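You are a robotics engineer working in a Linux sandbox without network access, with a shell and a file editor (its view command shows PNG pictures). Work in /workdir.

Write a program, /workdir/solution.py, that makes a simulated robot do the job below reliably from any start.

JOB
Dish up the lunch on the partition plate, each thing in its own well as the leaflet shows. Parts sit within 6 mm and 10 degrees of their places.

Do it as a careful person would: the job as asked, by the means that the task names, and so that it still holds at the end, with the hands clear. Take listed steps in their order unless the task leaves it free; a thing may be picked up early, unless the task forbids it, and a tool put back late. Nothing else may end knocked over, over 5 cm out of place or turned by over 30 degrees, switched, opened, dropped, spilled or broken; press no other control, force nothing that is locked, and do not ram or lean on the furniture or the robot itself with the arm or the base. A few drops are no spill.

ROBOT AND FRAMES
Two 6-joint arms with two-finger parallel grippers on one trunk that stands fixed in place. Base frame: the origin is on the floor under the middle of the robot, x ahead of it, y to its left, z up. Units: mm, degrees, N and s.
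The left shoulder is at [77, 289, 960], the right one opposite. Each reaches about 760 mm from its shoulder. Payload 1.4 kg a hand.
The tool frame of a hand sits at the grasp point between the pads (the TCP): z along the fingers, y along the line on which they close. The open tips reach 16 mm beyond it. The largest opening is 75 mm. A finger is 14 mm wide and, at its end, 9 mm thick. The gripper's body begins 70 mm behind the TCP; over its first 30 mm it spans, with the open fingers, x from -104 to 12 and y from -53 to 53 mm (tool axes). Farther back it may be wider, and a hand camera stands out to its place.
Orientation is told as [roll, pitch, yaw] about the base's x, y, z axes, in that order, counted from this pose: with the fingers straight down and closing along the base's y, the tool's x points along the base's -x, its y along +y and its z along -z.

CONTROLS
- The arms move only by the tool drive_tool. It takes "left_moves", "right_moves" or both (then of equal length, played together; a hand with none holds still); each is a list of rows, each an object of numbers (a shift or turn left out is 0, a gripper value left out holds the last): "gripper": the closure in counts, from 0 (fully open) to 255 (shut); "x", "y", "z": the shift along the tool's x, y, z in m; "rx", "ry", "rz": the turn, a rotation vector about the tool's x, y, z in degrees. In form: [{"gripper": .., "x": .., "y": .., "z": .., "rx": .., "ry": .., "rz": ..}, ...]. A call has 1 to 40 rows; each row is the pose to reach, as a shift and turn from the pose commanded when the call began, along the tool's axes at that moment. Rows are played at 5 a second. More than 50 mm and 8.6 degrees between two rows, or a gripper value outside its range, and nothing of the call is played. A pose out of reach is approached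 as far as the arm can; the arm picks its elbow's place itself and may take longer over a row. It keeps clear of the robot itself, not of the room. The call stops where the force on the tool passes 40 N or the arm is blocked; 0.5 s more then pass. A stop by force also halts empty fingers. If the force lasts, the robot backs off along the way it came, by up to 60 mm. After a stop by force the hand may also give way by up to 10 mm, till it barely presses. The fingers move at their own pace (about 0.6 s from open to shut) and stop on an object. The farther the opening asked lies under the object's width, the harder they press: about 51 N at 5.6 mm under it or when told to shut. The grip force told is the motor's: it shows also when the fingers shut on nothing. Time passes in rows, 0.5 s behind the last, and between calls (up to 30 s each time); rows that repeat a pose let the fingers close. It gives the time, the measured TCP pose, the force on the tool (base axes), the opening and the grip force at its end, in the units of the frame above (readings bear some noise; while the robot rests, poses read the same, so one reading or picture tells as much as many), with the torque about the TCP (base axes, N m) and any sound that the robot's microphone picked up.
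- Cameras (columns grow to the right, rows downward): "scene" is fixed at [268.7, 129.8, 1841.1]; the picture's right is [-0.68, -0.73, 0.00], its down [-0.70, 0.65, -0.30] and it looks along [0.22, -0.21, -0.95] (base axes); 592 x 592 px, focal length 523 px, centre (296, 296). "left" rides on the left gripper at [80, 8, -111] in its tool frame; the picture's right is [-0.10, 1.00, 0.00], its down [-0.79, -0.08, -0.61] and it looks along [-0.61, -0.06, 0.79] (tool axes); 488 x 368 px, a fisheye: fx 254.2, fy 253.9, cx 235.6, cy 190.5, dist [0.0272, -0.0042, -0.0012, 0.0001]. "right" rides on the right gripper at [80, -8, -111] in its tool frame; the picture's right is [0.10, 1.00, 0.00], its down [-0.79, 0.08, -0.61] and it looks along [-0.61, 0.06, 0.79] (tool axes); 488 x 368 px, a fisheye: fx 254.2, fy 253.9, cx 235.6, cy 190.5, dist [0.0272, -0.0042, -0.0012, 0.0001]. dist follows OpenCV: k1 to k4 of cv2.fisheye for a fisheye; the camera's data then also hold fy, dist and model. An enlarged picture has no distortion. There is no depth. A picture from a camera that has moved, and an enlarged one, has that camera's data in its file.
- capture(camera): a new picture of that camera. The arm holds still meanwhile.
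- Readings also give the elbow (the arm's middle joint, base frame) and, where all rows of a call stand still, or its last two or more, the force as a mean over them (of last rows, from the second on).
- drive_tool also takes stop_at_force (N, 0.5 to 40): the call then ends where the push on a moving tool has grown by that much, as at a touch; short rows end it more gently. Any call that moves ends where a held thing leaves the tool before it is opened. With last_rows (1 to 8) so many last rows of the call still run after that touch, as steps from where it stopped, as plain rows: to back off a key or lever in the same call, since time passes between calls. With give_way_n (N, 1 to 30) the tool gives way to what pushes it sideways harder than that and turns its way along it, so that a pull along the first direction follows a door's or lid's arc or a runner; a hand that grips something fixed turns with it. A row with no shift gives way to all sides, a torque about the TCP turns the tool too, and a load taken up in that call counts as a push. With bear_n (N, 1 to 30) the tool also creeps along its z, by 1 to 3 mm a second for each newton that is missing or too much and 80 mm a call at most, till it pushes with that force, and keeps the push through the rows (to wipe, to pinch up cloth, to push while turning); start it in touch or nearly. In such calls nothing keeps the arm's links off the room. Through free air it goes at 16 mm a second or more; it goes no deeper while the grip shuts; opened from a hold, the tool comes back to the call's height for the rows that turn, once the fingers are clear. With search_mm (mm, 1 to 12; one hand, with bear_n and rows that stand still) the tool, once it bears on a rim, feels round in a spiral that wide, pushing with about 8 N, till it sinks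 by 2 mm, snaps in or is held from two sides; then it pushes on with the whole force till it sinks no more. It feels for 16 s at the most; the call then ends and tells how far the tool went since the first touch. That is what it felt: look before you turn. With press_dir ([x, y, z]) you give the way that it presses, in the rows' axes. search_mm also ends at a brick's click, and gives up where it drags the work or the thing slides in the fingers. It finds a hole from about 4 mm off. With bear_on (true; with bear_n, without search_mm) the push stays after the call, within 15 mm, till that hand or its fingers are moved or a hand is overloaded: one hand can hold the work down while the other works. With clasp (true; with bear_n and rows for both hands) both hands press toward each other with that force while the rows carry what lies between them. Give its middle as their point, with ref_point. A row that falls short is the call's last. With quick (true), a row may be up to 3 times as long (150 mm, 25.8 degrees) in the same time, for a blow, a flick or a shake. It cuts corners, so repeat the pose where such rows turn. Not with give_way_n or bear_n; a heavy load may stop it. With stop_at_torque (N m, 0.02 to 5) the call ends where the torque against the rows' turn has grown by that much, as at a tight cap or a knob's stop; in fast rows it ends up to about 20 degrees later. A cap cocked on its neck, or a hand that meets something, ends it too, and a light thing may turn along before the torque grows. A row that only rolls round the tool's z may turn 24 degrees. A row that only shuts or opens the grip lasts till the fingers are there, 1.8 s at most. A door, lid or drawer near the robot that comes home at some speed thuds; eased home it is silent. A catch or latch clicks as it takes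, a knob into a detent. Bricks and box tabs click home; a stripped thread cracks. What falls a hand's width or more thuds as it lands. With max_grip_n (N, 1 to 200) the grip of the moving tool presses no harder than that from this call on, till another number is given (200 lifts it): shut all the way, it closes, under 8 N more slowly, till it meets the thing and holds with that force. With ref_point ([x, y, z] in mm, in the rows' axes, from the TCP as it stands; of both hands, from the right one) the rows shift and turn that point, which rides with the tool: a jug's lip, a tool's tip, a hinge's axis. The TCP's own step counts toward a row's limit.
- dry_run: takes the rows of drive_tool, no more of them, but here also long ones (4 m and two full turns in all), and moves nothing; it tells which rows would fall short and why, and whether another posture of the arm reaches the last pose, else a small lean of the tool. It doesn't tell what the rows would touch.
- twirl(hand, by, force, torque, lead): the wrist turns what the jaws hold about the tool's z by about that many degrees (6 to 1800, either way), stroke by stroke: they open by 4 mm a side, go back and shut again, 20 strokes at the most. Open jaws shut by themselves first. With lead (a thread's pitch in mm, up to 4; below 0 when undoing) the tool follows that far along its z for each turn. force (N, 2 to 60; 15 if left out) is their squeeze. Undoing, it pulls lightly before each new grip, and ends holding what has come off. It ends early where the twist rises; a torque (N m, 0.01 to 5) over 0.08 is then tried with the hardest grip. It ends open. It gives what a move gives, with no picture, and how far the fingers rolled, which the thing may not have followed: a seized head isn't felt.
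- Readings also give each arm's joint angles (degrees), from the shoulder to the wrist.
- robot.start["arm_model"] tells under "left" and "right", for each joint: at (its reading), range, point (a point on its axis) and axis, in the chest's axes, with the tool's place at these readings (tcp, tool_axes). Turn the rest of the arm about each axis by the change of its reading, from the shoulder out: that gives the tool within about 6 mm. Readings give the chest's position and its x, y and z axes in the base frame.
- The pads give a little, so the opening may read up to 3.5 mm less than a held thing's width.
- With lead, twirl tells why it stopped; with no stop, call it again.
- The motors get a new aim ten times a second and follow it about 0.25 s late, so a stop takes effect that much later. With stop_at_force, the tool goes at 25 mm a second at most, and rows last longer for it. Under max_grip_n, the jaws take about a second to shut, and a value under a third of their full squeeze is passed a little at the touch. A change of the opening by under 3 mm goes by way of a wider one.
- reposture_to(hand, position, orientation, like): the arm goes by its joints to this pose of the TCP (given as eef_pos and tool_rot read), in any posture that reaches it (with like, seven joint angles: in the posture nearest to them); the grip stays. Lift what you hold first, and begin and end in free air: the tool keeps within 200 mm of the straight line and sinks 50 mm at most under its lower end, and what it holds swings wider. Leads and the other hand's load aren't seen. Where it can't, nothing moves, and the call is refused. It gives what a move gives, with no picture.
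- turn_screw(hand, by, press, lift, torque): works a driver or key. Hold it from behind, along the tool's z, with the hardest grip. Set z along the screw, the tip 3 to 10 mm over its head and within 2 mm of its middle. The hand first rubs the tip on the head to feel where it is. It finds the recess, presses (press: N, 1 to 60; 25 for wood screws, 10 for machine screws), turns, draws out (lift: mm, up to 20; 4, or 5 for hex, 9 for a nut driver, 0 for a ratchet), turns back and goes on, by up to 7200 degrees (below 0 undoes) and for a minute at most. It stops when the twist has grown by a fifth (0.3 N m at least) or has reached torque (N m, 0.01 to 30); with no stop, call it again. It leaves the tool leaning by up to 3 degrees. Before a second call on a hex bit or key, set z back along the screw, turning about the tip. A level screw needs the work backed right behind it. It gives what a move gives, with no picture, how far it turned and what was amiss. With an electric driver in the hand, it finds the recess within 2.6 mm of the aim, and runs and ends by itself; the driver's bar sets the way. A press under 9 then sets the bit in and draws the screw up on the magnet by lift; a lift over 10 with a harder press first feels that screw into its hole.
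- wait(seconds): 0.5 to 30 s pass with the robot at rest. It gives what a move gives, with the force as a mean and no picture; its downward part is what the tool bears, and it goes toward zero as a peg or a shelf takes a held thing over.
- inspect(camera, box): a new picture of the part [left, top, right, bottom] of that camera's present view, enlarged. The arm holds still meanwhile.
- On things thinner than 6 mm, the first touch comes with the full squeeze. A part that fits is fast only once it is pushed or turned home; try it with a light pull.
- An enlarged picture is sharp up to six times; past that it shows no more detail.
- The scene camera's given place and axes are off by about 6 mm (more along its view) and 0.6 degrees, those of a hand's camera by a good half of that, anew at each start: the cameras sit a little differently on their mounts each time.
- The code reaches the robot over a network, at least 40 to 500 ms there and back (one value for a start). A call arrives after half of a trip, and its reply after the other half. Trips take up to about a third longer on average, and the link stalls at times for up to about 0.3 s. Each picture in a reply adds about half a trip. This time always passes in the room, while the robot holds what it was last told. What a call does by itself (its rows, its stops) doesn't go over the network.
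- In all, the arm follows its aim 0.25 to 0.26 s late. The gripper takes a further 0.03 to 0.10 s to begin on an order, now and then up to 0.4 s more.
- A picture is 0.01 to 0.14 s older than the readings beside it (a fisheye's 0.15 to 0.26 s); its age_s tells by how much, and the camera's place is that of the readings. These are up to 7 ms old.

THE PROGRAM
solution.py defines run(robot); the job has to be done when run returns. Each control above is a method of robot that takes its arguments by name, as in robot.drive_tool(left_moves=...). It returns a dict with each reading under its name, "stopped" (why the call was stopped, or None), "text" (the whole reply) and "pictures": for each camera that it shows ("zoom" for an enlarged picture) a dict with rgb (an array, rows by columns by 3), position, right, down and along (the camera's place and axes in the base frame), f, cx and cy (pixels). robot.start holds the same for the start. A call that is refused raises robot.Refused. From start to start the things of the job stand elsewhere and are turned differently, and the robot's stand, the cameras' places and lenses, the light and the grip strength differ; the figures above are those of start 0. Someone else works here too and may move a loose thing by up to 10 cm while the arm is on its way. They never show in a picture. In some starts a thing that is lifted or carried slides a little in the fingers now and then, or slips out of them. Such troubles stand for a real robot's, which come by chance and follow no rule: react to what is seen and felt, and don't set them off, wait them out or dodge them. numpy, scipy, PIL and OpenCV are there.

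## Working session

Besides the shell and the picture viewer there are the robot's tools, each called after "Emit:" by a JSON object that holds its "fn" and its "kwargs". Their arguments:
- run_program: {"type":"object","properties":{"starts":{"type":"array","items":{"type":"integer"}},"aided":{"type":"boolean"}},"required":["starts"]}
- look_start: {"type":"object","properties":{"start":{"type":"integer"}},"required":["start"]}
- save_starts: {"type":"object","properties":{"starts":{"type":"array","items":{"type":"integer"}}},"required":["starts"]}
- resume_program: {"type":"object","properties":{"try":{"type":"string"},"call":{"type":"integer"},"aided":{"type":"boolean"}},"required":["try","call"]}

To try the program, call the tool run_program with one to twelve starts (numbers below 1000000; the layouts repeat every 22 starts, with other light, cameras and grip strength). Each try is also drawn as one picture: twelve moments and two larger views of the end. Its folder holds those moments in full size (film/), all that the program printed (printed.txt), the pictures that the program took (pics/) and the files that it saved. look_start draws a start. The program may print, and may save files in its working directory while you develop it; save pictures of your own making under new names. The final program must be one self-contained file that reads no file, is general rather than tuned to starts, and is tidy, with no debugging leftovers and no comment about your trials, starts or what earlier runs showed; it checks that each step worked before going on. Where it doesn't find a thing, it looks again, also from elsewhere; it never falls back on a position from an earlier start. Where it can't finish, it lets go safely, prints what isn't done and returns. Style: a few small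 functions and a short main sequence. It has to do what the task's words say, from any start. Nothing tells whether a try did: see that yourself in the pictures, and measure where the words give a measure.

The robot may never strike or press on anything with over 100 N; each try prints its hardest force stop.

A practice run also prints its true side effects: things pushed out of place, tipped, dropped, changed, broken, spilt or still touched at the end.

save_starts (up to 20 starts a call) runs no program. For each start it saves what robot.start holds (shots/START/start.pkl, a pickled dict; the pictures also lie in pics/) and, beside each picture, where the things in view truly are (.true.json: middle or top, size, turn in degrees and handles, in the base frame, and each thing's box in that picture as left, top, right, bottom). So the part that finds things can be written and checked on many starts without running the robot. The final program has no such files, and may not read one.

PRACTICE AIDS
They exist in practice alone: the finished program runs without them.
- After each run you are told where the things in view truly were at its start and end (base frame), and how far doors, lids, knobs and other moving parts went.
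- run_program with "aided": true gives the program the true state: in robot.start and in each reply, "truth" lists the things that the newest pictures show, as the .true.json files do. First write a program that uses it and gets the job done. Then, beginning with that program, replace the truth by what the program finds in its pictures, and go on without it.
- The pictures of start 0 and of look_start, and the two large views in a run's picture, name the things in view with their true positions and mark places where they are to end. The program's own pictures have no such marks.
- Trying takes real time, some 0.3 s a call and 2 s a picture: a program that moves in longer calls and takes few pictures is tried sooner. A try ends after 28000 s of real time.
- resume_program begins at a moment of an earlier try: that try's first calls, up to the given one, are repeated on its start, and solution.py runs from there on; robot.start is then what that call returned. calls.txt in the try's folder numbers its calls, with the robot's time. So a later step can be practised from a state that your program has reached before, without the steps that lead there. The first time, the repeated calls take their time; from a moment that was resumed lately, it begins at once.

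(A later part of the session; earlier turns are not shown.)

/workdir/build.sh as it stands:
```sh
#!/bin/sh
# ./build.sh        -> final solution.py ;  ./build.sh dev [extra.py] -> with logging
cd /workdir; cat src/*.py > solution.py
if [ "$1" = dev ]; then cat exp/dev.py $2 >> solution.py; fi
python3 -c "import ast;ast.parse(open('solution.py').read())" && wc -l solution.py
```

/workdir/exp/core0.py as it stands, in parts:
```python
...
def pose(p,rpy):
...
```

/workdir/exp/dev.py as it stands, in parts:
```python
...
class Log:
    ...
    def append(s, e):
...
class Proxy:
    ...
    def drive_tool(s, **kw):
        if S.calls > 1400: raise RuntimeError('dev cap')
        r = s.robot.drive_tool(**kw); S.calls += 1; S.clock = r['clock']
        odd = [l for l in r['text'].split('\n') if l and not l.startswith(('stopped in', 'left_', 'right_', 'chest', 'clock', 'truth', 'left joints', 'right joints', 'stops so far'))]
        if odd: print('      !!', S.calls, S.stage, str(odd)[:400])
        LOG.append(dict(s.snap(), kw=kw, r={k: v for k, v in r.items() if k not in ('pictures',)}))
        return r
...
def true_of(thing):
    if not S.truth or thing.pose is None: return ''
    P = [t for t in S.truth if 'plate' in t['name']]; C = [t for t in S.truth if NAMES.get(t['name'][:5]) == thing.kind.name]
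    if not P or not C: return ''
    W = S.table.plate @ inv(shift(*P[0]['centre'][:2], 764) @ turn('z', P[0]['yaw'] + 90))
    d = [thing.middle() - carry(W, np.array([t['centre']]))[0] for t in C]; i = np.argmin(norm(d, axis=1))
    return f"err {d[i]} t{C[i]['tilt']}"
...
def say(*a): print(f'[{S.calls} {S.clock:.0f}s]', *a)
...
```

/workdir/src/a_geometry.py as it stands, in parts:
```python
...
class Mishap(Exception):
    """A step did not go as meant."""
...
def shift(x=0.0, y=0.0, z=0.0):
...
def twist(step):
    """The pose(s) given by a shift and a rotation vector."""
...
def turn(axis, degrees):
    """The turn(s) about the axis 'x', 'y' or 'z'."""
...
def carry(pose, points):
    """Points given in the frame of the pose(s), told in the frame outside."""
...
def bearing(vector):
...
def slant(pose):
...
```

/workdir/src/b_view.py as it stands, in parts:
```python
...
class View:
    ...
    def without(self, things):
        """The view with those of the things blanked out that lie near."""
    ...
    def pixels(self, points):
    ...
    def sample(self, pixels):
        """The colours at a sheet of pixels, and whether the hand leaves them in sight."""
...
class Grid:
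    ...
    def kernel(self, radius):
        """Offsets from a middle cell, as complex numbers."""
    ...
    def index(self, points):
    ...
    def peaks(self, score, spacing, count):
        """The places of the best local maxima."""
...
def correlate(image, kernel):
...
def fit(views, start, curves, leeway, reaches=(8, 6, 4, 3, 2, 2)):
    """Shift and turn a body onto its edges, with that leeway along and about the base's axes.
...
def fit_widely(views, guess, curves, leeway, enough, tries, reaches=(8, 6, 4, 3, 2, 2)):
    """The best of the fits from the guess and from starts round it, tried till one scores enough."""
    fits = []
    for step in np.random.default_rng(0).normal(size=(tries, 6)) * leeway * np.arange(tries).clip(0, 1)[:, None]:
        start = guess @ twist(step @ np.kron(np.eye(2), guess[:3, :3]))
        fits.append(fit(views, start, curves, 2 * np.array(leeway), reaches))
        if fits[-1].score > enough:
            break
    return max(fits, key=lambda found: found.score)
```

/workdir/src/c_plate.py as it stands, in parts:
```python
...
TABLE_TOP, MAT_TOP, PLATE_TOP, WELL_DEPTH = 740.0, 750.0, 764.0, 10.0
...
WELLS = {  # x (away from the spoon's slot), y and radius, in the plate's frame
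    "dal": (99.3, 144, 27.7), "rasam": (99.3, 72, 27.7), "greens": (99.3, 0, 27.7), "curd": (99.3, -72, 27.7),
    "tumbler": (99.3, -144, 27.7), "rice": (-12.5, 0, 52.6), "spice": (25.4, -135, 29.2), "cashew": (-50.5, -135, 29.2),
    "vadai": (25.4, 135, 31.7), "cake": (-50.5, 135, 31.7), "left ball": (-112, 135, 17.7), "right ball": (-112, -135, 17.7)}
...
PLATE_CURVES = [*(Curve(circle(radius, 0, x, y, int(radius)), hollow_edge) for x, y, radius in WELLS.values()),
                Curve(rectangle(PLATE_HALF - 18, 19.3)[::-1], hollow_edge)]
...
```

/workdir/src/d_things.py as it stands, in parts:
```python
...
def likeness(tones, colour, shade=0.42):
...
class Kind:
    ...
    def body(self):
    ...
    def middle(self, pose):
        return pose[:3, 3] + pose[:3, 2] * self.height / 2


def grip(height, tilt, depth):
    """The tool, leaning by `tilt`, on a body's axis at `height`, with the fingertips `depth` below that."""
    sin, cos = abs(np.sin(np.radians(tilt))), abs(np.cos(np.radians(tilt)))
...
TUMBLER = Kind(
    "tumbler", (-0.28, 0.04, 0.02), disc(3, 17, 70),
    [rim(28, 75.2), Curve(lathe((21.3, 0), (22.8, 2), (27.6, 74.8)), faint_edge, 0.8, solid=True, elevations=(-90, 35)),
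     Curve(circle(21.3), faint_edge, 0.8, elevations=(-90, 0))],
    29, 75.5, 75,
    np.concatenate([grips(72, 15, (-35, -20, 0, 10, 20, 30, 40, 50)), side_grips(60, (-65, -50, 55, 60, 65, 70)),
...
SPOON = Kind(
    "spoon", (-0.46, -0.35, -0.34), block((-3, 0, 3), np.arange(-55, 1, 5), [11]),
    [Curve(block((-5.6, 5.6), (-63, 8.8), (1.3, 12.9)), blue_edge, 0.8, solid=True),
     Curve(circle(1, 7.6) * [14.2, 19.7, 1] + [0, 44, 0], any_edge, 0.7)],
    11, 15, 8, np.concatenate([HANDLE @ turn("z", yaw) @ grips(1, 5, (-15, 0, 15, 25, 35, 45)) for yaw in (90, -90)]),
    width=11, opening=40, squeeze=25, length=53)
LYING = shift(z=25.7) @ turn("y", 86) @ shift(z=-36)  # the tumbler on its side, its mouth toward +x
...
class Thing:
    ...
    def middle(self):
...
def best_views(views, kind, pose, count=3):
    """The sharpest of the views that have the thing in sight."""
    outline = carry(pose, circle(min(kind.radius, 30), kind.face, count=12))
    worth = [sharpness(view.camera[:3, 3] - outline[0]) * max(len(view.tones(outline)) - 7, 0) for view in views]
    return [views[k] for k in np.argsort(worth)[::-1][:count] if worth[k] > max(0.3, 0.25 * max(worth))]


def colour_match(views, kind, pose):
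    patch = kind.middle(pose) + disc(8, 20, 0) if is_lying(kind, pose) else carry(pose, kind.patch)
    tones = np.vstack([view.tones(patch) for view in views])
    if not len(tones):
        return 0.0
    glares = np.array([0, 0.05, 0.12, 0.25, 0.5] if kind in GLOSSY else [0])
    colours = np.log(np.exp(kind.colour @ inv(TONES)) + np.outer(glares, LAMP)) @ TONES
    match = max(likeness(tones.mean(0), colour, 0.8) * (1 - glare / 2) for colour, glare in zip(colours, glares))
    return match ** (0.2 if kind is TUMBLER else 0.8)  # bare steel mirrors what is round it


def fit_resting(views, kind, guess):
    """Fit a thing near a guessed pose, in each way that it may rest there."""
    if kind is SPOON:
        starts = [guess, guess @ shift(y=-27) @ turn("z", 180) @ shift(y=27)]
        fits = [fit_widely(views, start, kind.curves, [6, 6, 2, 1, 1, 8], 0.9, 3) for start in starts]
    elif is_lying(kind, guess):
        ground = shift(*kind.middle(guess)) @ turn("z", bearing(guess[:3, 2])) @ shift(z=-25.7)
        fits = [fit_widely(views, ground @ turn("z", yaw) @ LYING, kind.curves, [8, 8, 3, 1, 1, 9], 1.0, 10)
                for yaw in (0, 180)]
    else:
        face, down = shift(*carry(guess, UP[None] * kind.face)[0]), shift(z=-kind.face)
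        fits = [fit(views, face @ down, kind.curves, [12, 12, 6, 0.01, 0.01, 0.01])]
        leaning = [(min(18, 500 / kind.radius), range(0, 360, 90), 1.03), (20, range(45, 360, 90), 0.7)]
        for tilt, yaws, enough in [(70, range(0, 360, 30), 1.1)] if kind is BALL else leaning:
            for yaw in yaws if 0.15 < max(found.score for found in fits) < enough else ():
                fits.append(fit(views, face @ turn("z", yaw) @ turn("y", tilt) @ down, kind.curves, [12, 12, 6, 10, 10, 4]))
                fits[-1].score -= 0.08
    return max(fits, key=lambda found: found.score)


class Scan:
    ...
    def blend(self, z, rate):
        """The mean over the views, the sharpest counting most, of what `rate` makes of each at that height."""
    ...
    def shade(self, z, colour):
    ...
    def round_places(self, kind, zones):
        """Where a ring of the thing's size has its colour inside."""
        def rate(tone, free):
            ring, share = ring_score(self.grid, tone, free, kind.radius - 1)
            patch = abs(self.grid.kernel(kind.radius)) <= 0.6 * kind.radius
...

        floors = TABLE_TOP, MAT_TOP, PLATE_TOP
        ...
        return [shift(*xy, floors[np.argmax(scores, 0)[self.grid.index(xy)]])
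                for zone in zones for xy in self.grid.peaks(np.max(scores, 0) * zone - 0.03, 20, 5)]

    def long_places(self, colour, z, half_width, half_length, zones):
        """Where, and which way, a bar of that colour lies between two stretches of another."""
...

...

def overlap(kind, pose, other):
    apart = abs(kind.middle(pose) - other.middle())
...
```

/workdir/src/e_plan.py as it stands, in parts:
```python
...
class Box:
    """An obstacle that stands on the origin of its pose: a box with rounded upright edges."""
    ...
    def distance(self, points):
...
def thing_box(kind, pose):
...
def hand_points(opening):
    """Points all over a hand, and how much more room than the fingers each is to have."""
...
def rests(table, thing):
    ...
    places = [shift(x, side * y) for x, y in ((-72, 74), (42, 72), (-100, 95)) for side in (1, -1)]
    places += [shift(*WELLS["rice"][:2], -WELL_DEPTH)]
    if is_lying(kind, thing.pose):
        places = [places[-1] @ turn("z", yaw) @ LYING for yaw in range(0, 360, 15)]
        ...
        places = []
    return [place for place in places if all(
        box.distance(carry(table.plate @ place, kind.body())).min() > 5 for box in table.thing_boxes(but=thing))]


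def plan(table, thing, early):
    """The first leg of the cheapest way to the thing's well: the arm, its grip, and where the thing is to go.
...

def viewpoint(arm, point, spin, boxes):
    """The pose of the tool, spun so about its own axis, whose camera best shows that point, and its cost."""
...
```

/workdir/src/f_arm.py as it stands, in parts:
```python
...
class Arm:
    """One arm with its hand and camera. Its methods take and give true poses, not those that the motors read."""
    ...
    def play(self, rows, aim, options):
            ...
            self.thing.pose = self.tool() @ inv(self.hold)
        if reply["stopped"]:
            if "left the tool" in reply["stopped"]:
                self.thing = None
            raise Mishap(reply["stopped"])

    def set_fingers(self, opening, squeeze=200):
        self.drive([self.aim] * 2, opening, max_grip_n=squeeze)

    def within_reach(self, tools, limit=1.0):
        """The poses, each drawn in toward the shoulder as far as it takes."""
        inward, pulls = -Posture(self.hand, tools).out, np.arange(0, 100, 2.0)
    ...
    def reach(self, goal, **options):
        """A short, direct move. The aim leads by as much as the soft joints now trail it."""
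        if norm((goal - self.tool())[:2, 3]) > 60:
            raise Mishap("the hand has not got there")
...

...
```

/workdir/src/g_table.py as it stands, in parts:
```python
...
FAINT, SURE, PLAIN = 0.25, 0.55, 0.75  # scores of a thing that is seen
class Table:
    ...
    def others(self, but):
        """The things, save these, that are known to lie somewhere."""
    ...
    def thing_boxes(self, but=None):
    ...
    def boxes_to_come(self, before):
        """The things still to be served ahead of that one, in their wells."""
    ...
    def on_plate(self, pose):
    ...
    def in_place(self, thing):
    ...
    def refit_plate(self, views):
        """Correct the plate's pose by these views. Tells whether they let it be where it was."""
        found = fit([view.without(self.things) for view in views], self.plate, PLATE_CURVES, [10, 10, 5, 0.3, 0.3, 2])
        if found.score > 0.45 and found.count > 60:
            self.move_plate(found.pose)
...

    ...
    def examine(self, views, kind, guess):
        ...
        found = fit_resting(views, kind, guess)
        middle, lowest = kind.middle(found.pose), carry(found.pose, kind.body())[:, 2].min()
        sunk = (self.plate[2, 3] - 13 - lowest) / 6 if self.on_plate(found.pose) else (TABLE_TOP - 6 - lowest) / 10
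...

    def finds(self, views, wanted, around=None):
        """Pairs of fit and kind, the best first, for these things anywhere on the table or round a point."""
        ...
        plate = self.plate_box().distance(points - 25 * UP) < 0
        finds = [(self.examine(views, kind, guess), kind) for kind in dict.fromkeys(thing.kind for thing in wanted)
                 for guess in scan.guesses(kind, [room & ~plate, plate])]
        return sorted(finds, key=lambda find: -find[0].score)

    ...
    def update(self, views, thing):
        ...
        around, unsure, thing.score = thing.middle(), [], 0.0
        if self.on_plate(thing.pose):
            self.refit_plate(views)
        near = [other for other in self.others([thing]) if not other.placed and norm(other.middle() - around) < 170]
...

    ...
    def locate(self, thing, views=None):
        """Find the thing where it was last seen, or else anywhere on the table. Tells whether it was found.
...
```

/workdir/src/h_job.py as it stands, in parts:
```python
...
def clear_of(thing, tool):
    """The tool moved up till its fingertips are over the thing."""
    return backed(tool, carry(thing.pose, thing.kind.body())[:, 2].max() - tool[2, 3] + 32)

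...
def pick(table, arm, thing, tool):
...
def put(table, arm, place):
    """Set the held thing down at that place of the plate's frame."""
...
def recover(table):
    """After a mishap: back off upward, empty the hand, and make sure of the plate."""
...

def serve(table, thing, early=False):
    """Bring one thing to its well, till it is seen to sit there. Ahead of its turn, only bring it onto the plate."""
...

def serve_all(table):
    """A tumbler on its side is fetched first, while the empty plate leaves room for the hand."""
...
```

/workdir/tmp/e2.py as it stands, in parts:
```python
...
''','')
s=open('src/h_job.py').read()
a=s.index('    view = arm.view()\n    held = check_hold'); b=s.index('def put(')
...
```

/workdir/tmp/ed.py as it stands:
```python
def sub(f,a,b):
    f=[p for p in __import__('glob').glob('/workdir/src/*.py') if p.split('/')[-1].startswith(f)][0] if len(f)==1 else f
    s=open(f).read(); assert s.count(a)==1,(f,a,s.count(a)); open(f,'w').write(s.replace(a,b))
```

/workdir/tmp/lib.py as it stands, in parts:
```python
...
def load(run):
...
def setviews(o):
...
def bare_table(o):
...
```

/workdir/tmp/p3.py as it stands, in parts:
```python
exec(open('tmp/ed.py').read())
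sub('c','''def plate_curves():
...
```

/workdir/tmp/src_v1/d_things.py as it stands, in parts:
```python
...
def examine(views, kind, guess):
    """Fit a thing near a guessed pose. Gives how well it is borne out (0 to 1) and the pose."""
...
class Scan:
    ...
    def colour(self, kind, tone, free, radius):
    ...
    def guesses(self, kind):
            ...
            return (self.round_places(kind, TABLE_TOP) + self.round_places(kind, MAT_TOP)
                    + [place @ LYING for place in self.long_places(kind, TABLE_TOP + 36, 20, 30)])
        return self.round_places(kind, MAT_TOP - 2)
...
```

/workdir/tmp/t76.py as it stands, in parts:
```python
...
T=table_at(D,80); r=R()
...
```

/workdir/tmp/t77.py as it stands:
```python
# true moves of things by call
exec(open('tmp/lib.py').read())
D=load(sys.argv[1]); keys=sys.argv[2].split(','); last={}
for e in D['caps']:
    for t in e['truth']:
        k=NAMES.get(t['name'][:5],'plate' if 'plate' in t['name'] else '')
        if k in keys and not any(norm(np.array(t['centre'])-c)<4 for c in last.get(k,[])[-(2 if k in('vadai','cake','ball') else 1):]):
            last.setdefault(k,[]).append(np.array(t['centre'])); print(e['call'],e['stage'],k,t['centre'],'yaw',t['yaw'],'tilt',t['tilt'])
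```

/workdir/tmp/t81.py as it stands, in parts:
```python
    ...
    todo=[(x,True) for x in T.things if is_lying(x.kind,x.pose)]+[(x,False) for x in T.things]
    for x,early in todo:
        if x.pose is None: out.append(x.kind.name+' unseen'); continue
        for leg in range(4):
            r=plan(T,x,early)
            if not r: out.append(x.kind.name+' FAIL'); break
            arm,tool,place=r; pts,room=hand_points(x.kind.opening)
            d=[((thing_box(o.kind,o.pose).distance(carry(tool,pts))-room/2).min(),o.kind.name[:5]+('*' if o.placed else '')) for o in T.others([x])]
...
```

```bash
cd /workdir; export OMP_NUM_THREADS=1; cp tmp/src_v3/c_plate.py tmp/src_v3/b_view.py src/; python3 - <<'E'
exec(open('tmp/ed.py').read())
s=open('src/d_things.py').read()
a=s.index('    def long_places(self'); b=s.index('def overlap(')
s=s[:a]+'''    def bars(self, yaw, half_length, *lanes):
        """Kernels that take the mean over parallel bars, from pairs of offset and half width."""
        at = self.grid.kernel(half_length + 15) * np.exp(-1j * np.radians(yaw))
        masks = [(abs(at.real) < half_length) & (abs(at.imag - offset) < half_width) for offset, half_width in lanes]
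        return [mask / mask.sum() for mask in masks]

    def handle_score(self, blue, yaw):
        """How much a blue bar runs that way between two stretches of another colour."""
        inside, left, right = (correlate(blue, bar) for bar in self.bars(yaw, 33, (0, 6), (20, 6), (-20, 6)))
        return inside - np.maximum(left, right) - 0.1

    def barrel_score(self, yaw):
        """How much two edges run that way, with steel between them that changes only across."""
        inside, *sides = self.bars(yaw, 32, (0, 22), (26, 5), (-26, 5))

        def rate(tone, free):
            slope = (np.gradient(tone, axis=0) + 1j * np.gradient(tone, axis=1)) * np.exp(-1j * np.radians(yaw))
            free = cv2.erode(free.astype(np.uint8), np.ones((3, 3)))
            along, across = (free * part / (part + 0.04) for part in norm([slope.real, slope.imag], axis=-1))
            edges = np.minimum(*(correlate(cv2.dilate(across - along, np.ones((2, 2))), side) for side in sides))
            steel = correlate(likeness(tone, TUMBLER.colour, 2) ** 0.5, inside)
            return (0.1 + edges + correlate(0.5 * across - 1.5 * along, inside)) * steel, correlate(free, inside) > 0.8

        return self.blend(PLATE_TOP + 18, rate)

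    def long_places(self, score, zones, count):
        """Where, and which way, that score is best."""
        yaws = np.arange(0, 180, 12)
        scores = [score(yaw) for yaw in yaws]
        return [shift(*xy) @ turn("z", yaws[np.argmax(scores, 0)[self.grid.index(xy)]])
                for zone in zones for xy in self.grid.peaks(np.max(scores, 0) * zone, 25, count)]

    def guesses(self, kind, zones):
        """The likeliest poses of a thing in each of the zones, which are masks over the grid."""
        if kind is SPOON:
            score = partial(self.handle_score, self.shade(MAT_TOP + 8, kind.colour))
            return [place @ turn("z", 90) @ shift(0, 27, MAT_TOP) for place in self.long_places(score, zones, 3)]
        lying = self.long_places(self.barrel_score, zones, 6) if kind is TUMBLER else []
        return self.round_places(kind, zones) + [place @ shift(z=MAT_TOP) @ LYING for place in lying]


'''+s[b:]
open('src/d_things.py','w').write(s)
sub('d','''def fit_resting(''','''def evenness(views, pose):
    """Near 1 if the pictures do not change along the tumbler's side, as on bare steel they do not."""
    changes = [0.0]
    for view in views:
        facing = bearing((inv(pose) @ view.camera)[:3, 3]) + np.linspace(-58, 58, 20)
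        side = carry(pose @ turn("z", facing), np.linspace((23, 0, 8), (27, 0, 68), 20))
        light, free = view.sample(view.pixels(side))
        changes += list(abs(np.diff(np.log(light).mean(-1)))[free[:, 1:] & free[:, :-1]])
    return np.exp(-(max(np.mean(changes) - 0.01, 0) / 0.018) ** 2)


def fit_resting(''')
sub('d','''[8, 8, 3, 1, 1, 9], 1.0, 10)
                for yaw in (0, 180)]
''','''[8, 8, 4, 2, 2, 7], 1.0, 12)
                for yaw in (0, 180)]
        for found in fits:
            found.score *= evenness(views, found.pose)
''')
sub('g','''        finds = [(self.examine(views, kind, guess), kind) for kind in dict.fromkeys(thing.kind for thing in wanted)
                 for guess in scan.guesses(kind, [room & ~plate, plate])]
''','''        finds = [(self.examine(views, kind, guess), kind) for kind in dict.fromkeys(thing.kind for thing in wanted)
                 for guess in scan.guesses(kind, [room & ~plate, plate])]
''')
E
cat > tmp/t88.py <<'E'
exec(open('tmp/lib.py').read())
S=pickle.load(open('tmp/ly.pkl','rb'))
for o in S[int(sys.argv[1])::2]:
    V=setviews(o); T=bare_table(o); P=T.plate; T.mat=Box(shift(P[0,3]+20,P[1,3]),np.array([175,430]),0,750); T.furniture.append(Box(shift(P[0,3]+235,P[1,3]-220,740)@turn('y',15)@shift(60,0,-30),(40,200),20,360))
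    t0=time.time(); F=T.finds(V,[T.things[4]],None if len(V)>8 else o['c']+[20,20,0])
    print(o['name'],'%.0fs'%(time.time()-t0),' | '.join(f"{'*' if norm(TUMBLER.middle(f.pose)-o['c'])<8 else ''}{f.score:.2f} d{norm(TUMBLER.middle(f.pose)-o['c']):.0f} t{slant(f.pose):.0f}" for f,k in F[:4]),flush=True)
E
(python3 tmp/t88.py 0 > tmp/o1.txt 2>&1 & python3 tmp/t88.py 1 > tmp/o2.txt 2>&1; wait); cat tmp/o1.txt tmp/o2.txt
```

```text
017_start5 88 17s 0.63 d253 t0 | *0.51 d2 t85 | 0.45 d238 t14 | 0.37 d28 t83
017_start5 107 42s *0.45 d2 t87 | 0.35 d487 t86 | 0.30 d257 t0 | 0.29 d314 t85
017_start3 185 42s *0.58 d3 t86 | 0.41 d439 t0 | 0.35 d474 t87 | 0.35 d273 t0
017_start3 276 38s *0.52 d1 t83 | 0.34 d398 t86 | 0.34 d410 t0 | 0.33 d446 t17
017_start3 346 22s *0.52 d5 t86 | 0.49 d213 t84 | 0.45 d232 t0 | 0.42 d260 t0
017_start3 37 38s *0.66 d2 t84 | 0.34 d762 t87 | 0.33 d661 t82 | 0.31 d303 t0
017_start0 37 33s *0.87 d2 t87 | 0.39 d261 t0 | 0.39 d261 t0 | 0.39 d263 t11
017_start5 95 28s *0.69 d3 t83 | 0.40 d298 t14 | 0.39 d260 t82 | 0.34 d234 t10
017_start3 103 23s *0.43 d2 t84 | 0.36 d98 t8 | 0.31 d81 t84 | 0.27 d161 t84
017_start3 232 40s *0.55 d4 t85 | 0.42 d148 t14 | 0.41 d284 t0 | 0.36 d266 t0
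017_start3 336 25s *0.68 d1 t86 | 0.40 d256 t19 | 0.38 d206 t21 | 0.37 d104 t15
017_start5 37 40s *0.86 d1 t83 | 0.37 d777 t88 | 0.31 d299 t0 | 0.29 d505 t0
015_start6 37 38s *0.56 d4 t83 | 0.42 d416 t0 | 0.36 d677 t88 | 0.33 d638 t87
```

```bash
cd /workdir; export OMP_NUM_THREADS=1; python3 - <<'E'
exec(open('tmp/ed.py').read())
sub('d','''        return [shift(*xy) @ turn("z", yaws[np.argmax(scores, 0)[self.grid.index(xy)]])
                for zone in zones for xy in self.grid.peaks(np.max(scores, 0) * zone, 25, count)]''','''        return [shift(*xy, floor) @ turn("z", yaws[np.argmax(scores, 0)[self.grid.index(xy)]])
                for floor, zone in zones.items() for xy in self.grid.peaks(np.max(scores, 0) * zone, 25, count)]''')
sub('d','for zone in zones for xy in self.grid.peaks(np.max(scores, 0) * zone - 0.03','for zone in zones.values() for xy in self.grid.peaks(np.max(scores, 0) * zone - 0.03')
sub('d','which are masks over the grid.','which are masks over the grid by their heights.')
sub('d','shift(0, 27, MAT_TOP) for place','shift(y=27) for place')
sub('d','place @ shift(z=MAT_TOP) @ LYING for','place @ LYING for')
sub('g','[room & ~plate, plate])]','{MAT_TOP - 3: room & ~plate, PLATE_TOP - 5: plate})]')
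sub('d','''        fits = [fit_widely(views, ground @ turn("z", yaw) @ LYING, kind.curves, [8, 8, 4, 2, 2, 7], 1.0, 12)
                for yaw in (0, 180)]
        for found in fits:
            found.score *= evenness(views, found.pose)
''','''        fits = []
        for tries, yaw in product((3, 12), (0, 180)):
            if len(fits) < 2 or max(found.score for found in fits) > 0.25:
                fits.append(fit_widely(views, ground @ turn("z", yaw) @ LYING, kind.curves, [8, 8, 4, 2, 2, 7], 1.0, tries))
                fits[-1].score *= evenness(views, fits[-1].pose)
''')
s=open('tmp/t88.py').read().replace('t{slant(f.pose):.0f}"','t{slant(f.pose):.0f} e{evenness(best_views(V,k,f.pose) or V[:1],f.pose):.1f} c{colour_match(best_views(V,k,f.pose) or V[:1],k,f.pose):.1f}"').replace('for f,k in F[:4]','for f,k in [x for x in F if slant(x[0].pose)>45][:3]')
open('tmp/t88.py','w').write(s)
E
(python3 tmp/t88.py 0 > tmp/o1.txt 2>&1 & python3 tmp/t88.py 1 > tmp/o2.txt 2>&1; wait); cat tmp/o1.txt tmp/o2.txt
```

```text
017_start5 88 13s *0.51 d1 t85 e1.0 c0.8 | 0.32 d230 t88 e0.6 c0.9 | 0.25 d62 t85 e1.0 c0.9
017_start5 107 23s *0.47 d4 t87 e1.0 c0.9 | 0.36 d487 t87 e1.0 c1.0 | 0.29 d314 t85 e1.0 c0.9
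017_start3 185 22s *0.57 d4 t86 e1.0 c0.8 | 0.37 d475 t87 e0.9 c0.8 | 0.33 d473 t86 e1.0 c1.0
017_start3 276 21s *0.54 d1 t84 e1.0 c0.9 | 0.34 d398 t86 e0.9 c0.6 | 0.27 d249 t82 e0.8 c0.9
017_start3 346 10s 0.49 d213 t84 e1.0 c1.0 | 0.42 d248 t83 e0.7 c1.0 | 0.27 d108 t89 e0.6 c0.9
017_start3 37 16s *0.65 d2 t84 e0.8 c0.9 | 0.33 d765 t84 e1.0 c1.0 | 0.31 d662 t82 e0.9 c0.8
017_start0 37 23s *0.88 d2 t84 e1.0 c1.0 | 0.33 d366 t82 e1.0 c0.9 | 0.31 d472 t86 e0.8 c0.9
017_start5 95 22s *0.68 d3 t83 e1.0 c0.9 | 0.38 d261 t83 e1.0 c0.9 | 0.31 d76 t85 e1.0 c0.9
017_start3 103 11s *0.64 d3 t83 e1.0 c0.8 | 0.29 d81 t87 e1.0 c1.0 | 0.28 d231 t90 e0.8 c0.9
017_start3 232 20s *0.56 d3 t85 e1.0 c0.9 | 0.29 d115 t88 e0.9 c0.9 | 0.26 d255 t87 e0.8 c0.9
017_start3 336 10s *0.67 d1 t84 e1.0 c0.8 | 0.36 d26 t82 e0.8 c0.9 | 0.33 d79 t83 e1.0 c1.0
017_start5 37 22s *0.86 d1 t83 e1.0 c1.0 | 0.37 d777 t88 e1.0 c1.0 | 0.26 d158 t86 e0.9 c0.9
015_start6 37 16s *0.76 d1 t83 e1.0 c0.9 | 0.37 d677 t88 e1.0 c1.0 | 0.34 d638 t86 e0.8 c0.8
```

```bash
cd /workdir; export OMP_NUM_THREADS=1; cat > tmp/p4.py <<'E'
exec(open('tmp/ed.py').read())
sub('d','''    return match ** (0.2 if kind is TUMBLER else 0.8)''','''    return match ** (0.12 if kind is TUMBLER else 0.8)''')
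sub('d','''        return pose[:3, 3] + pose[:3, 2] * self.height / 2
''','''        return pose[:3, 3] + pose[:3, 2] * self.height / 2

    def heights(self, pose):
        return carry(pose, self.body())[:, 2]
''')
sub('d','''    return [views[k] for k in np.argsort(worth)[::-1][:count] if worth[k] > max(0.3, 0.25 * max(worth))]''','''    return [views[k] for k in np.argsort(worth)[::-1][:count] if worth[k] > max(0.3, 0.25 * max(worth))]''')
sub('g','carry(found.pose, kind.body())[:, 2].min()','kind.heights(found.pose).min()')
sub('h','carry(thing.pose, thing.kind.body())[:, 2].max()','thing.kind.heights(thing.pose).max()')
sub('f','''        if reply["stopped"]:
            if "left the tool" in reply["stopped"]:
                self.thing = None
            raise Mishap(reply["stopped"])
''','''        if reply["stopped"]:
            if self.thing and "left the tool" in reply["stopped"]:
                self.lose_thing()
            raise Mishap(reply["stopped"])

    def lose_thing(self):
        """It has slipped out, so it will lie somewhere under the hand."""
        thing, self.thing = self.thing, None
        thing.pose = shift(z=PLATE_TOP - 5 - thing.kind.heights(thing.pose).min()) @ thing.pose
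''')
sub('g','''        found = fit([view.without(self.things) for view in views], self.plate, PLATE_CURVES, [10, 10, 5, 0.3, 0.3, 2])
''','''        found = fit([view.without(self.things) for view in views], self.plate, PLATE_CURVES, [10, 10, 5, 0.3, 0.3, 2])
''')
sub('g','''        if self.on_plate(thing.pose):
            self.refit_plate(views)''','''        if views and self.on_plate(thing.pose):
            self.refit_plate(views)''')
sub('e','''    places += [shift(*WELLS["rice"][:2], -WELL_DEPTH)]
    if is_lying''','''    places += [shift(*WELLS["rice"][:2], -WELL_DEPTH)] * (kind is TUMBLER)
    if is_lying''')
sub('e','''    return [place for place in places if all(
        box.distance(carry(table.plate @ place, kind.body())).min() > 5 for box in table.thing_boxes(but=thing))]
''','''    boxes = table.thing_boxes(but=thing) + table.boxes_to_come(before=thing)
    return [place for place in places if all(box.distance(carry(table.plate @ place, kind.body())).min() > 5 for box in boxes)]
''')
sub('e','''def viewpoint(''','''def in_the_way(table, thing, leg):
    """The neighbour off the plate that the fingers would touch on that leg, or that leaves no leg at all. Or None."""
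    points, room = ((carry(leg[1], hand_points(thing.kind.opening)[0]), 1) if leg else
                    (carry(thing.pose, thing.kind.body()), 30))
    gaps = {other: thing_box(other.kind, other.pose).distance(points).min()
            for other in table.others([thing]) if not table.on_plate(other.pose)}
    return min((other for other in gaps if gaps[other] < room), key=gaps.get, default=None)


def viewpoint(''')
s=open('src/h_job.py').read()
a=s.index('def serve(table'); b=s.index('def serve_all(')
s=s[:a]+'''def serve(table, thing, early=False, make_room=True):
    """Bring one thing to its well, till it is seen to sit there. Ahead of its turn, only bring it onto the plate."""
    table.duds.clear()
    if thing.under and not early:
        thing.well[:2, 3] = (thing.under.well + inv(table.plate) @ thing.under.pose)[:2, 3] / 2
    lifted = False
    for _ in range(10):
        try:
            if not table.locate(thing) or early and table.on_plate(thing.pose):
                break
            if table.in_place(thing):
                thing.placed, thing.seat = True, thing.well
                return
            leg = plan(table, thing, early)
            if make_room and (neighbour := in_the_way(table, thing, leg)):
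                make_room = False
                serve(table, neighbour, early=True, make_room=False)
            elif leg:
                arm, tool, place = leg
                pick(table, arm, thing, tool)
                lifted = True
                put(table, arm, place)
            elif thing.score > PLAIN:
                return print(f"{thing.kind.name}: no grip has room and is in reach")
            else:
                table.duds.append(thing.middle())
        except Mishap as mishap:
            print(f"{thing.kind.name}: {mishap}")
            recover(table)
    if lifted and thing.score < FAINT:
        raise Mishap(f"the {thing.kind.name} has fallen, and may lie anywhere in the way")


'''+s[b:]
open('src/h_job.py','w').write(s)
E
python3 tmp/p4.py; cat > exp/drop.py <<'E'

# fault injection: open the fingers in mid-carry now and then
_play, RNG, DROPS = Arm.play, np.random.default_rng(int(time.time() * 1000) % 100000), {}
def play(self, rows, aim, options):
    x = self.thing
    if x and S.stage.endswith('/put') and len(rows) > 14 and not options:
        p, most = (0.7, 4) if x.kind is TUMBLER else (0.3, 1)
        if DROPS.get(x, 0) < most and RNG.random() < p:
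            DROPS[x] = DROPS.get(x, 0) + 1; k = int(RNG.integers(3, len(rows) - 4)); rows = rows[:k + 3]; rows[k]['gripper'] = 0
            _play(self, rows, self.aim @ twist(np.array([rows[-1][key] for key in ('x', 'y', 'z', 'rx', 'ry', 'rz')]) * np.repeat([1000, 1], 3)), options)
            say('INJECTED DROP', x.kind.name, x.middle()); self.lose_thing(); raise Mishap('injected')
    _play(self, rows, aim, options)
Arm.play = play
E
sed -i "s/P = \[t for t in S.truth if 'plate' in t\['name'\]\]/P = [t for t in S.truth if t['name'] == 'partition plate']/; s/S.calls > 1400/S.calls > 1250/" exp/dev.py; sed -i "s/'plate' in t\['name'\]/t['name']=='partition plate'/g" tmp/lib.py tmp/t77.py tmp/t41.py
python3 - <<'E'
s=open('/workdir/tmp/t81.py').read()
s=s.replace("    for x,early in todo:\n","    for x,early in todo:\n        r=x.pose is not None and plan(T,x,early); o=r is not False and in_the_way(T,x,r)\n        if o:\n            r=plan(T,o,True); out.append(f'moved {o.kind.name} {r and r[2][:2,3]}')\n            if r: o.pose=T.plate@r[2]\n")
open('/workdir/tmp/t81.py','w').write(s)
E
python3 tmp/t81.py 0 3 5; cat tmp/t76.py | head -40; ./build.sh dev exp/drop.py; python3 tmp/t76.py 3 2>&1 | grep -v '^$' | tail -12 | cut -c1-200
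```

```text
0 12s tumbl0 2.2 green c16
3 25s moved greens cup [-72. -74.]
5 29s 
# smoke test of the whole program against a robot that follows its rows and replays pictures by nearest pose
exec(open('tmp/lib.py').read())
D=load('015_start9'); caps=D['caps']
class R:
    Refused=KeyError; start=dict(D['start']); n=0
    def __init__(s): s.p={h:tool_pose(s.start[h+'_eef_pos'],*s.start[h+'_tool_rot']) for h in SHOULDERS}; s.w={h:75 for h in SHOULDERS}
    def drive_tool(s,**k):
        h='left' if 'left_moves' in k else 'right'; rows=k[h+'_moves']; assert len(rows)<=40
        P=[twist([r['x']*1e3,r['y']*1e3,r['z']*1e3,r['rx'],r['ry'],r['rz']]) for r in rows]
        for a,b in zip([np.eye(4)]+P,P): assert (gap(a,b)<(50,8.6)).all(),gap(a,b)
        s.p[h]=s.p[h]@P[-1]
        if 'gripper' in rows[0]: s.w[h]=75*(1-rows[0]['gripper']/255) or 55
        s.n+=1
        if s.n>int(sys.argv[1]): raise SystemExit
        return {h+'_eef_pos':s.p[h][:3,3],h+'_tool_rot':Rotation.from_matrix((s.p[h]@DOWN)[:3,:3]).as_euler('xyz',degrees=True),h+'_grip_width':s.w[h],'text':'','stopped':None}
    def capture(s,camera):
        c=s.p[camera]@D['C'][camera].told_mount
        e=min([e for e in caps if e['hand']==camera and e['call']<200],key=lambda e:gap(told_camera(e['pic']),c)@[1,4]); return {'pictures':{camera:e['pic']}}
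T=table_at(D,80); r=R()
for a in T.arms: a.robot=r
for x in T.things: print(x.kind.name,end=' ') if x.pose is None else 0
serve(T,T.things[0]); print('served'); T.inspect()
1644 solution.py
```

```bash
cd /workdir; export OMP_NUM_THREADS=1; timeout 500 python3 tmp/t76.py 120 2>&1 | grep -v '^$' | tail -12 | cut -c1-200; python3 -m pyflakes solution.py 2>&1 | head
```

```text
dal cup: the hand has not got there
dal cup: the hand has not got there
dal cup: the hand has not got there
dal cup: the hand has not got there
dal cup: the hand has not got there
dal cup: the hand has not got there
python3.13: No module named pyflakes
```

```bash
cd /workdir; sed -i 's/\[:2, 3\]) > 60:/[:2, 3]) > 80:/' src/f_arm.py; grep -n "> 80" src/f_arm.py; ./build.sh dev exp/drop.py; rm -rf runs/014_* runs/013_* runs/012_*
```

```text
112:        if norm((goal - self.tool())[:2, 3]) > 80:
1644 solution.py
```

Emit:
{"fn": "run_program", "kwargs": {"starts": [3,15,16,17,18,19], "aided": true}}

```text
start 3: the program ran to its end; ended at 3046 s after 1251 calls; force stops 3, the hardest at 45 N; side effects: none; picture: runs/018_start3/film.png
truly, at the start (base frame, mm): partition plate middle [443.0, 76.0, 757.0], turned -90.0 degrees; dal cup middle [433.0, 457.0, 769.0], turned 39.0 degrees; rasam cup middle [279.0, 356.0, 766.0], turned 113.0 degrees; greens cup middle [663.0, 282.0, 759.0], turned -77.0 degrees; curd cup middle [442.0, 343.0, 769.0], turned 53.0 degrees; small tumbler middle [705.0, 242.0, 766.0], turned -79.0 degrees; rice bowl middle [564.0, 430.0, 771.0], turned -90.0 degrees; spice powder cup middle [335.0, -265.0, 763.0], turned -177.0 degrees; cashew cup middle [565.0, -369.0, 759.0], turned 47.0 degrees; vadai middle [274.0, -194.0, 756.0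], turned 172.0 degrees; jaggery cake middle [531.0, -284.0, 758.0], turned 81.0 degrees; sesame ball middle [550.0, -150.0, 766.0], turned 118.0 degrees; vadai middle [442.0, -332.0, 759.0], turned -22.0 degrees; jaggery cake middle [443.0, -169.0, 758.0], turned -90.0 degrees; sesame ball middle [376.0, -169.0, 766.0], turned 114.0 degrees; blue-handled spoon middle [608.0, -235.0, 757.0], turned -90.0 degrees
truly, at the end (base frame, mm): partition plate middle [398.0, 107.0, 757.0], turned -99.0 degrees; dal cup middle [515.0, 237.0, 777.0], turned -58.0 degrees; rasam cup middle [499.0, 95.0, 779.0], turned 145.0 degrees; greens cup middle [506.0, 162.0, 773.0], turned -100.0 degrees; curd cup middle [487.0, 22.0, 773.0], turned -68.0 degrees; small tumbler middle [541.0, -56.0, 787.0], turned -41.0 degrees; rice bowl middle [386.0, 111.0, 775.0], turned 179.0 degrees; spice powder cup middle [401.0, -30.0, 767.0], turned -54.0 degrees; cashew cup middle [327.0, -18.0, 767.0], turned 90.0 degrees; vadai middle [441.0, 238.0, 782.0], turned -63.0 degrees; jaggery cake middle [371.0, 250.0, 778.0], turned 102.0 degrees; sesame ball middle [550.0, -150.0, 766.0], turned 118.0 degrees; vadai middle [442.0, 238.0, 763.0], turned -42.0 degrees; jaggery cake middle [370.0, 247.0, 762.0], turned -59.0 degrees; sesame ball middle [376.0, -169.0, 766.0], turned 114.0 degrees; blue-handled spoon middle [440.0, 19.0, 771.0], turned -87.0 degrees

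start 15: the program ran to its end; ended at 1690 s after 724 calls; force stops 0; side effects: none; picture: runs/018_start15/film.png
truly, at the start (base frame, mm): partition plate middle [390.0, 70.0, 757.0], turned -90.0 degrees; dal cup middle [399.0, 458.0, 769.0], turned -86.0 degrees; rasam cup middle [220.0, 331.0, 765.0], turned 96.0 degrees; greens cup middle [314.0, 347.0, 769.0], turned -46.0 degrees; curd cup middle [304.0, 471.0, 769.0], turned 161.0 degrees; small tumbler middle [490.0, 324.0, 787.0], turned -121.0 degrees; rice bowl middle [523.0, 445.0, 771.0], turned 171.0 degrees; spice powder cup middle [516.0, -372.0, 760.0], turned -166.0 degrees; cashew cup middle [484.0, -187.0, 763.0], turned 115.0 degrees; vadai middle [246.0, -161.0, 759.0], turned 6.0 degrees; jaggery cake middle [262.0, -353.0, 758.0], turned 85.0 degrees; sesame ball middle [316.0, -179.0, 766.0], turned -134.0 degrees; vadai middle [373.0, -331.0, 759.0], turned -163.0 degrees; jaggery cake middle [390.0, -175.0, 758.0], turned -90.0 degrees; sesame ball middle [242.0, -231.0, 766.0], turned -104.0 degrees; blue-handled spoon middle [518.0, -278.0, 757.0], turned -161.0 degrees
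truly, at the end (base frame, mm): partition plate middle [390.0, 70.0, 757.0], turned -90.0 degrees; dal cup middle [490.0, 213.0, 773.0], turned -106.0 degrees; rasam cup middle [490.0, 140.0, 773.0], turned -26.0 degrees; greens cup middle [489.0, 70.0, 773.0], turned -75.0 degrees; curd cup middle [488.0, -2.0, 773.0], turned 5.0 degrees; small tumbler middle [488.0, -75.0, 791.0], turned 88.0 degrees; rice bowl middle [378.0, 71.0, 775.0], turned 168.0 degrees; spice powder cup middle [415.0, -66.0, 767.0], turned -85.0 degrees; cashew cup middle [341.0, -66.0, 767.0], turned 122.0 degrees; vadai middle [416.0, 203.0, 782.0], turned 96.0 degrees; jaggery cake middle [341.0, 206.0, 778.0], turned -65.0 degrees; sesame ball middle [278.0, 205.0, 770.0], turned 178.0 degrees; vadai middle [415.0, 204.0, 763.0], turned -63.0 degrees; jaggery cake middle [339.0, 207.0, 762.0], turned -37.0 degrees; sesame ball middle [277.0, -65.0, 770.0], turned -64.0 degrees; blue-handled spoon middle [279.0, 70.0, 761.0], turned -90.0 degrees

start 16: the program ran to its end; ended at 4151 s after 1251 calls; force stops 0; side effects: none; picture: runs/018_start16/film.png
truly, at the start (base frame, mm): partition plate middle [440.0, -30.0, 757.0], turned -90.0 degrees; dal cup middle [448.0, 345.0, 769.0], turned -79.0 degrees; rasam cup middle [273.0, 243.0, 766.0], turned -115.0 degrees; greens cup middle [395.0, 269.0, 769.0], turned -5.0 degrees; curd cup middle [375.0, 378.0, 769.0], turned -90.0 degrees; small tumbler middle [668.0, 61.0, 777.0], turned -178.0 degrees; rice bowl middle [667.0, 230.0, 767.0], turned -66.0 degrees; spice powder cup middle [479.0, -270.0, 763.0], turned -80.0 degrees; cashew cup middle [520.0, -419.0, 763.0], turned 159.0 degrees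; vadai middle [297.0, -320.0, 759.0], turned -168.0 degrees; jaggery cake middle [333.0, -452.0, 758.0], turned 76.0 degrees; sesame ball middle [269.0, -207.0, 756.0], turned -176.0 degrees; vadai middle [413.0, -404.0, 759.0], turned -85.0 degrees; jaggery cake middle [398.0, -262.0, 758.0], turned 113.0 degrees; sesame ball middle [421.0, -482.0, 756.0], turned -19.0 degrees; blue-handled spoon middle [605.0, -340.0, 757.0], turned -90.0 degrees
truly, at the end (base frame, mm): partition plate middle [440.0, -30.0, 757.0], turned -90.0 degrees; dal cup middle [540.0, 115.0, 773.0], turned -109.0 degrees; rasam cup middle [539.0, 42.0, 773.0], turned -167.0 degrees; greens cup middle [540.0, -31.0, 773.0], turned -135.0 degrees; curd cup middle [540.0, -104.0, 773.0], turned 118.0 degrees; small tumbler middle [683.0, -147.0, 766.0], turned 26.0 degrees; rice bowl middle [428.0, -32.0, 775.0], turned -86.0 degrees; spice powder cup middle [465.0, -163.0, 767.0], turned -150.0 degrees; cashew cup middle [388.0, -165.0, 767.0], turned 139.0 degrees; vadai middle [374.0, -267.0, 759.0], turned 179.0 degrees; jaggery cake middle [333.0, -452.0, 758.0], turned 76.0 degrees; sesame ball middle [269.0, -207.0, 756.0], turned -176.0 degrees; vadai middle [468.0, 102.0, 763.0], turned 49.0 degrees; jaggery cake middle [391.0, 105.0, 762.0], turned -153.0 degrees; sesame ball middle [421.0, -482.0, 756.0], turned -19.0 degrees; blue-handled spoon middle [605.0, -340.0, 757.0], turned -90.0 degrees

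start 17: the program ran to its end; ended at 2326 s after 845 calls; force stops 0; side effects: none; picture: runs/018_start17/film.png
truly, at the start (base frame, mm): partition plate middle [490.0, -30.0, 757.0], turned -90.0 degrees; dal cup middle [459.0, 316.0, 769.0], turned -11.0 degrees; rasam cup middle [321.0, 238.0, 765.0], turned 140.0 degrees; greens cup middle [530.0, 214.0, 769.0], turned -66.0 degrees; curd cup middle [352.0, 366.0, 769.0], turned 111.0 degrees; small tumbler middle [739.0, 147.0, 777.0], turned 14.0 degrees; rice bowl middle [673.0, 296.0, 771.0], turned 114.0 degrees; spice powder cup middle [591.0, -293.0, 763.0], turned 102.0 degrees; cashew cup middle [578.0, -408.0, 763.0], turned 140.0 degrees; vadai middle [370.0, -289.0, 759.0], turned -144.0 degrees; jaggery cake middle [390.0, -410.0, 758.0], turned -90.0 degrees; sesame ball middle [520.0, -485.0, 756.0], turned -170.0 degrees; vadai middle [490.0, -410.0, 759.0], turned -90.0 degrees; jaggery cake middle [467.0, -315.0, 758.0], turned 37.0 degrees; sesame ball middle [314.0, -403.0, 756.0], turned -129.0 degrees; blue-handled spoon middle [675.0, -283.0, 757.0], turned -85.0 degrees
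truly, at the end (base frame, mm): partition plate middle [490.0, -29.0, 757.0], turned -90.0 degrees; dal cup middle [590.0, 114.0, 773.0], turned -135.0 degrees; rasam cup middle [588.0, 41.0, 773.0], turned 73.0 degrees; greens cup middle [589.0, -31.0, 773.0], turned -46.0 degrees; curd cup middle [590.0, -102.0, 773.0], turned -30.0 degrees; small tumbler middle [590.0, -175.0, 791.0], turned -88.0 degrees; rice bowl middle [478.0, -31.0, 775.0], turned -172.0 degrees; spice powder cup middle [515.0, -164.0, 767.0], turned 72.0 degrees; cashew cup middle [440.0, -163.0, 767.0], turned -143.0 degrees; vadai middle [517.0, 108.0, 782.0], turned -167.0 degrees; jaggery cake middle [440.0, 106.0, 778.0], turned 56.0 degrees; sesame ball middle [379.0, 107.0, 770.0], turned -111.0 degrees; vadai middle [514.0, 107.0, 763.0], turned 24.0 degrees; jaggery cake middle [439.0, 105.0, 762.0], turned 7.0 degrees; sesame ball middle [376.0, -164.0, 770.0], turned -83.0 degrees; blue-handled spoon middle [378.0, -30.0, 761.0], turned -90.0 degrees

start 18: the program ran to its end; ended at 2331 s after 951 calls; force stops 2, the hardest at 42 N; side effects: none; picture: runs/018_start18/film.png
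truly, at the start (base frame, mm): partition plate middle [440.0, 120.0, 757.0], turned -90.0 degrees; dal cup middle [543.0, 363.0, 769.0], turned 51.0 degrees; rasam cup middle [384.0, 345.0, 769.0], turned -179.0 degrees; greens cup middle [660.0, 323.0, 759.0], turned 45.0 degrees; curd cup middle [422.0, 436.0, 769.0], turned 18.0 degrees; small tumbler middle [684.0, 212.0, 766.0], turned -92.0 degrees; rice bowl middle [560.0, 475.0, 771.0], turned -90.0 degrees; spice powder cup middle [516.0, -122.0, 763.0], turned 111.0 degrees; cashew cup middle [503.0, -229.0, 763.0], turned 92.0 degrees; vadai middle [332.0, -212.0, 759.0], turned -164.0 degrees; jaggery cake middle [301.0, -299.0, 758.0], turned -52.0 degrees; sesame ball middle [408.0, -236.0, 766.0], turned 144.0 degrees; vadai middle [539.0, -318.0, 757.0], turned 14.0 degrees; jaggery cake middle [440.0, -125.0, 758.0], turned -90.0 degrees; sesame ball middle [259.0, -102.0, 756.0], turned -29.0 degrees; blue-handled spoon middle [605.0, -190.0, 757.0], turned -90.0 degrees
truly, at the end (base frame, mm): partition plate middle [450.0, 111.0, 757.0], turned -90.0 degrees; dal cup middle [547.0, 255.0, 773.0], turned -13.0 degrees; rasam cup middle [549.0, 183.0, 773.0], turned 151.0 degrees; greens cup middle [551.0, 111.0, 773.0], turned -36.0 degrees; curd cup middle [554.0, 39.0, 776.0], turned -71.0 degrees; small tumbler middle [507.0, 26.0, 829.0], turned 100.0 degrees; rice bowl middle [475.0, 54.0, 785.0], turned -133.0 degrees; spice powder cup middle [476.0, -25.0, 767.0], turned 69.0 degrees; cashew cup middle [399.0, -23.0, 767.0], turned -78.0 degrees; vadai middle [472.0, 246.0, 763.0], turned -117.0 degrees; jaggery cake middle [399.0, 246.0, 778.0], turned -83.0 degrees; sesame ball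 middle [408.0, -236.0, 766.0], turned 144.0 degrees; vadai middle [472.0, 245.0, 782.0], turned 96.0 degrees; jaggery cake middle [399.0, 243.0, 762.0], turned -30.0 degrees; sesame ball middle [259.0, -102.0, 756.0], turned -29.0 degrees; blue-handled spoon middle [525.0, -3.0, 770.0], turned -95.0 degrees

start 19: the program ran to its end; ended at 3825 s after 1252 calls; force stops 0; side effects: none; picture: runs/018_start19/film.png
truly, at the start (base frame, mm): partition plate middle [390.0, 20.0, 757.0], turned -90.0 degrees; dal cup middle [326.0, 425.0, 769.0], turned 177.0 degrees; rasam cup middle [290.0, 280.0, 769.0], turned -90.0 degrees; greens cup middle [393.0, 287.0, 769.0], turned 25.0 degrees; curd cup middle [221.0, 380.0, 765.0], turned 118.0 degrees; small tumbler middle [659.0, 220.0, 765.0], turned 102.0 degrees; rice bowl middle [508.0, 366.0, 771.0], turned 173.0 degrees; spice powder cup middle [485.0, -230.0, 763.0], turned -90.0 degrees; cashew cup middle [458.0, -303.0, 763.0], turned 93.0 degrees; vadai middle [246.0, -235.0, 759.0], turned -5.0 degrees; jaggery cake middle [496.0, -416.0, 756.0], turned -168.0 degrees; sesame ball middle [411.0, -437.0, 756.0], turned -95.0 degrees; vadai middle [258.0, -303.0, 759.0], turned -89.0 degrees; jaggery cake middle [390.0, -225.0, 758.0], turned -90.0 degrees; sesame ball middle [307.0, -210.0, 766.0], turned -94.0 degrees; blue-handled spoon middle [572.0, -373.0, 757.0], turned 95.0 degrees
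truly, at the end (base frame, mm): partition plate middle [424.0, 11.0, 757.0], turned -95.0 degrees; dal cup middle [536.0, 146.0, 773.0], turned -24.0 degrees; rasam cup middle [479.0, 96.0, 789.0], turned -149.0 degrees; greens cup middle [524.0, 1.0, 773.0], turned -110.0 degrees; curd cup middle [515.0, -68.0, 773.0], turned -47.0 degrees; small tumbler middle [539.0, 66.0, 786.0], turned 53.0 degrees; rice bowl middle [508.0, 366.0, 771.0], turned 173.0 degrees; spice powder cup middle [485.0, -230.0, 763.0], turned -90.0 degrees; cashew cup middle [458.0, -303.0, 763.0], turned 93.0 degrees; vadai middle [246.0, -235.0, 759.0], turned -5.0 degrees; jaggery cake middle [496.0, -416.0, 756.0], turned -168.0 degrees; sesame ball middle [411.0, -437.0, 756.0], turned -95.0 degrees; vadai middle [258.0, -303.0, 759.0], turned -89.0 degrees; jaggery cake middle [390.0, -225.0, 758.0], turned -90.0 degrees; sesame ball middle [307.0, -210.0, 766.0], turned -94.0 degrees; blue-handled spoon middle [572.0, -373.0, 757.0], turned 95.0 degrees
```

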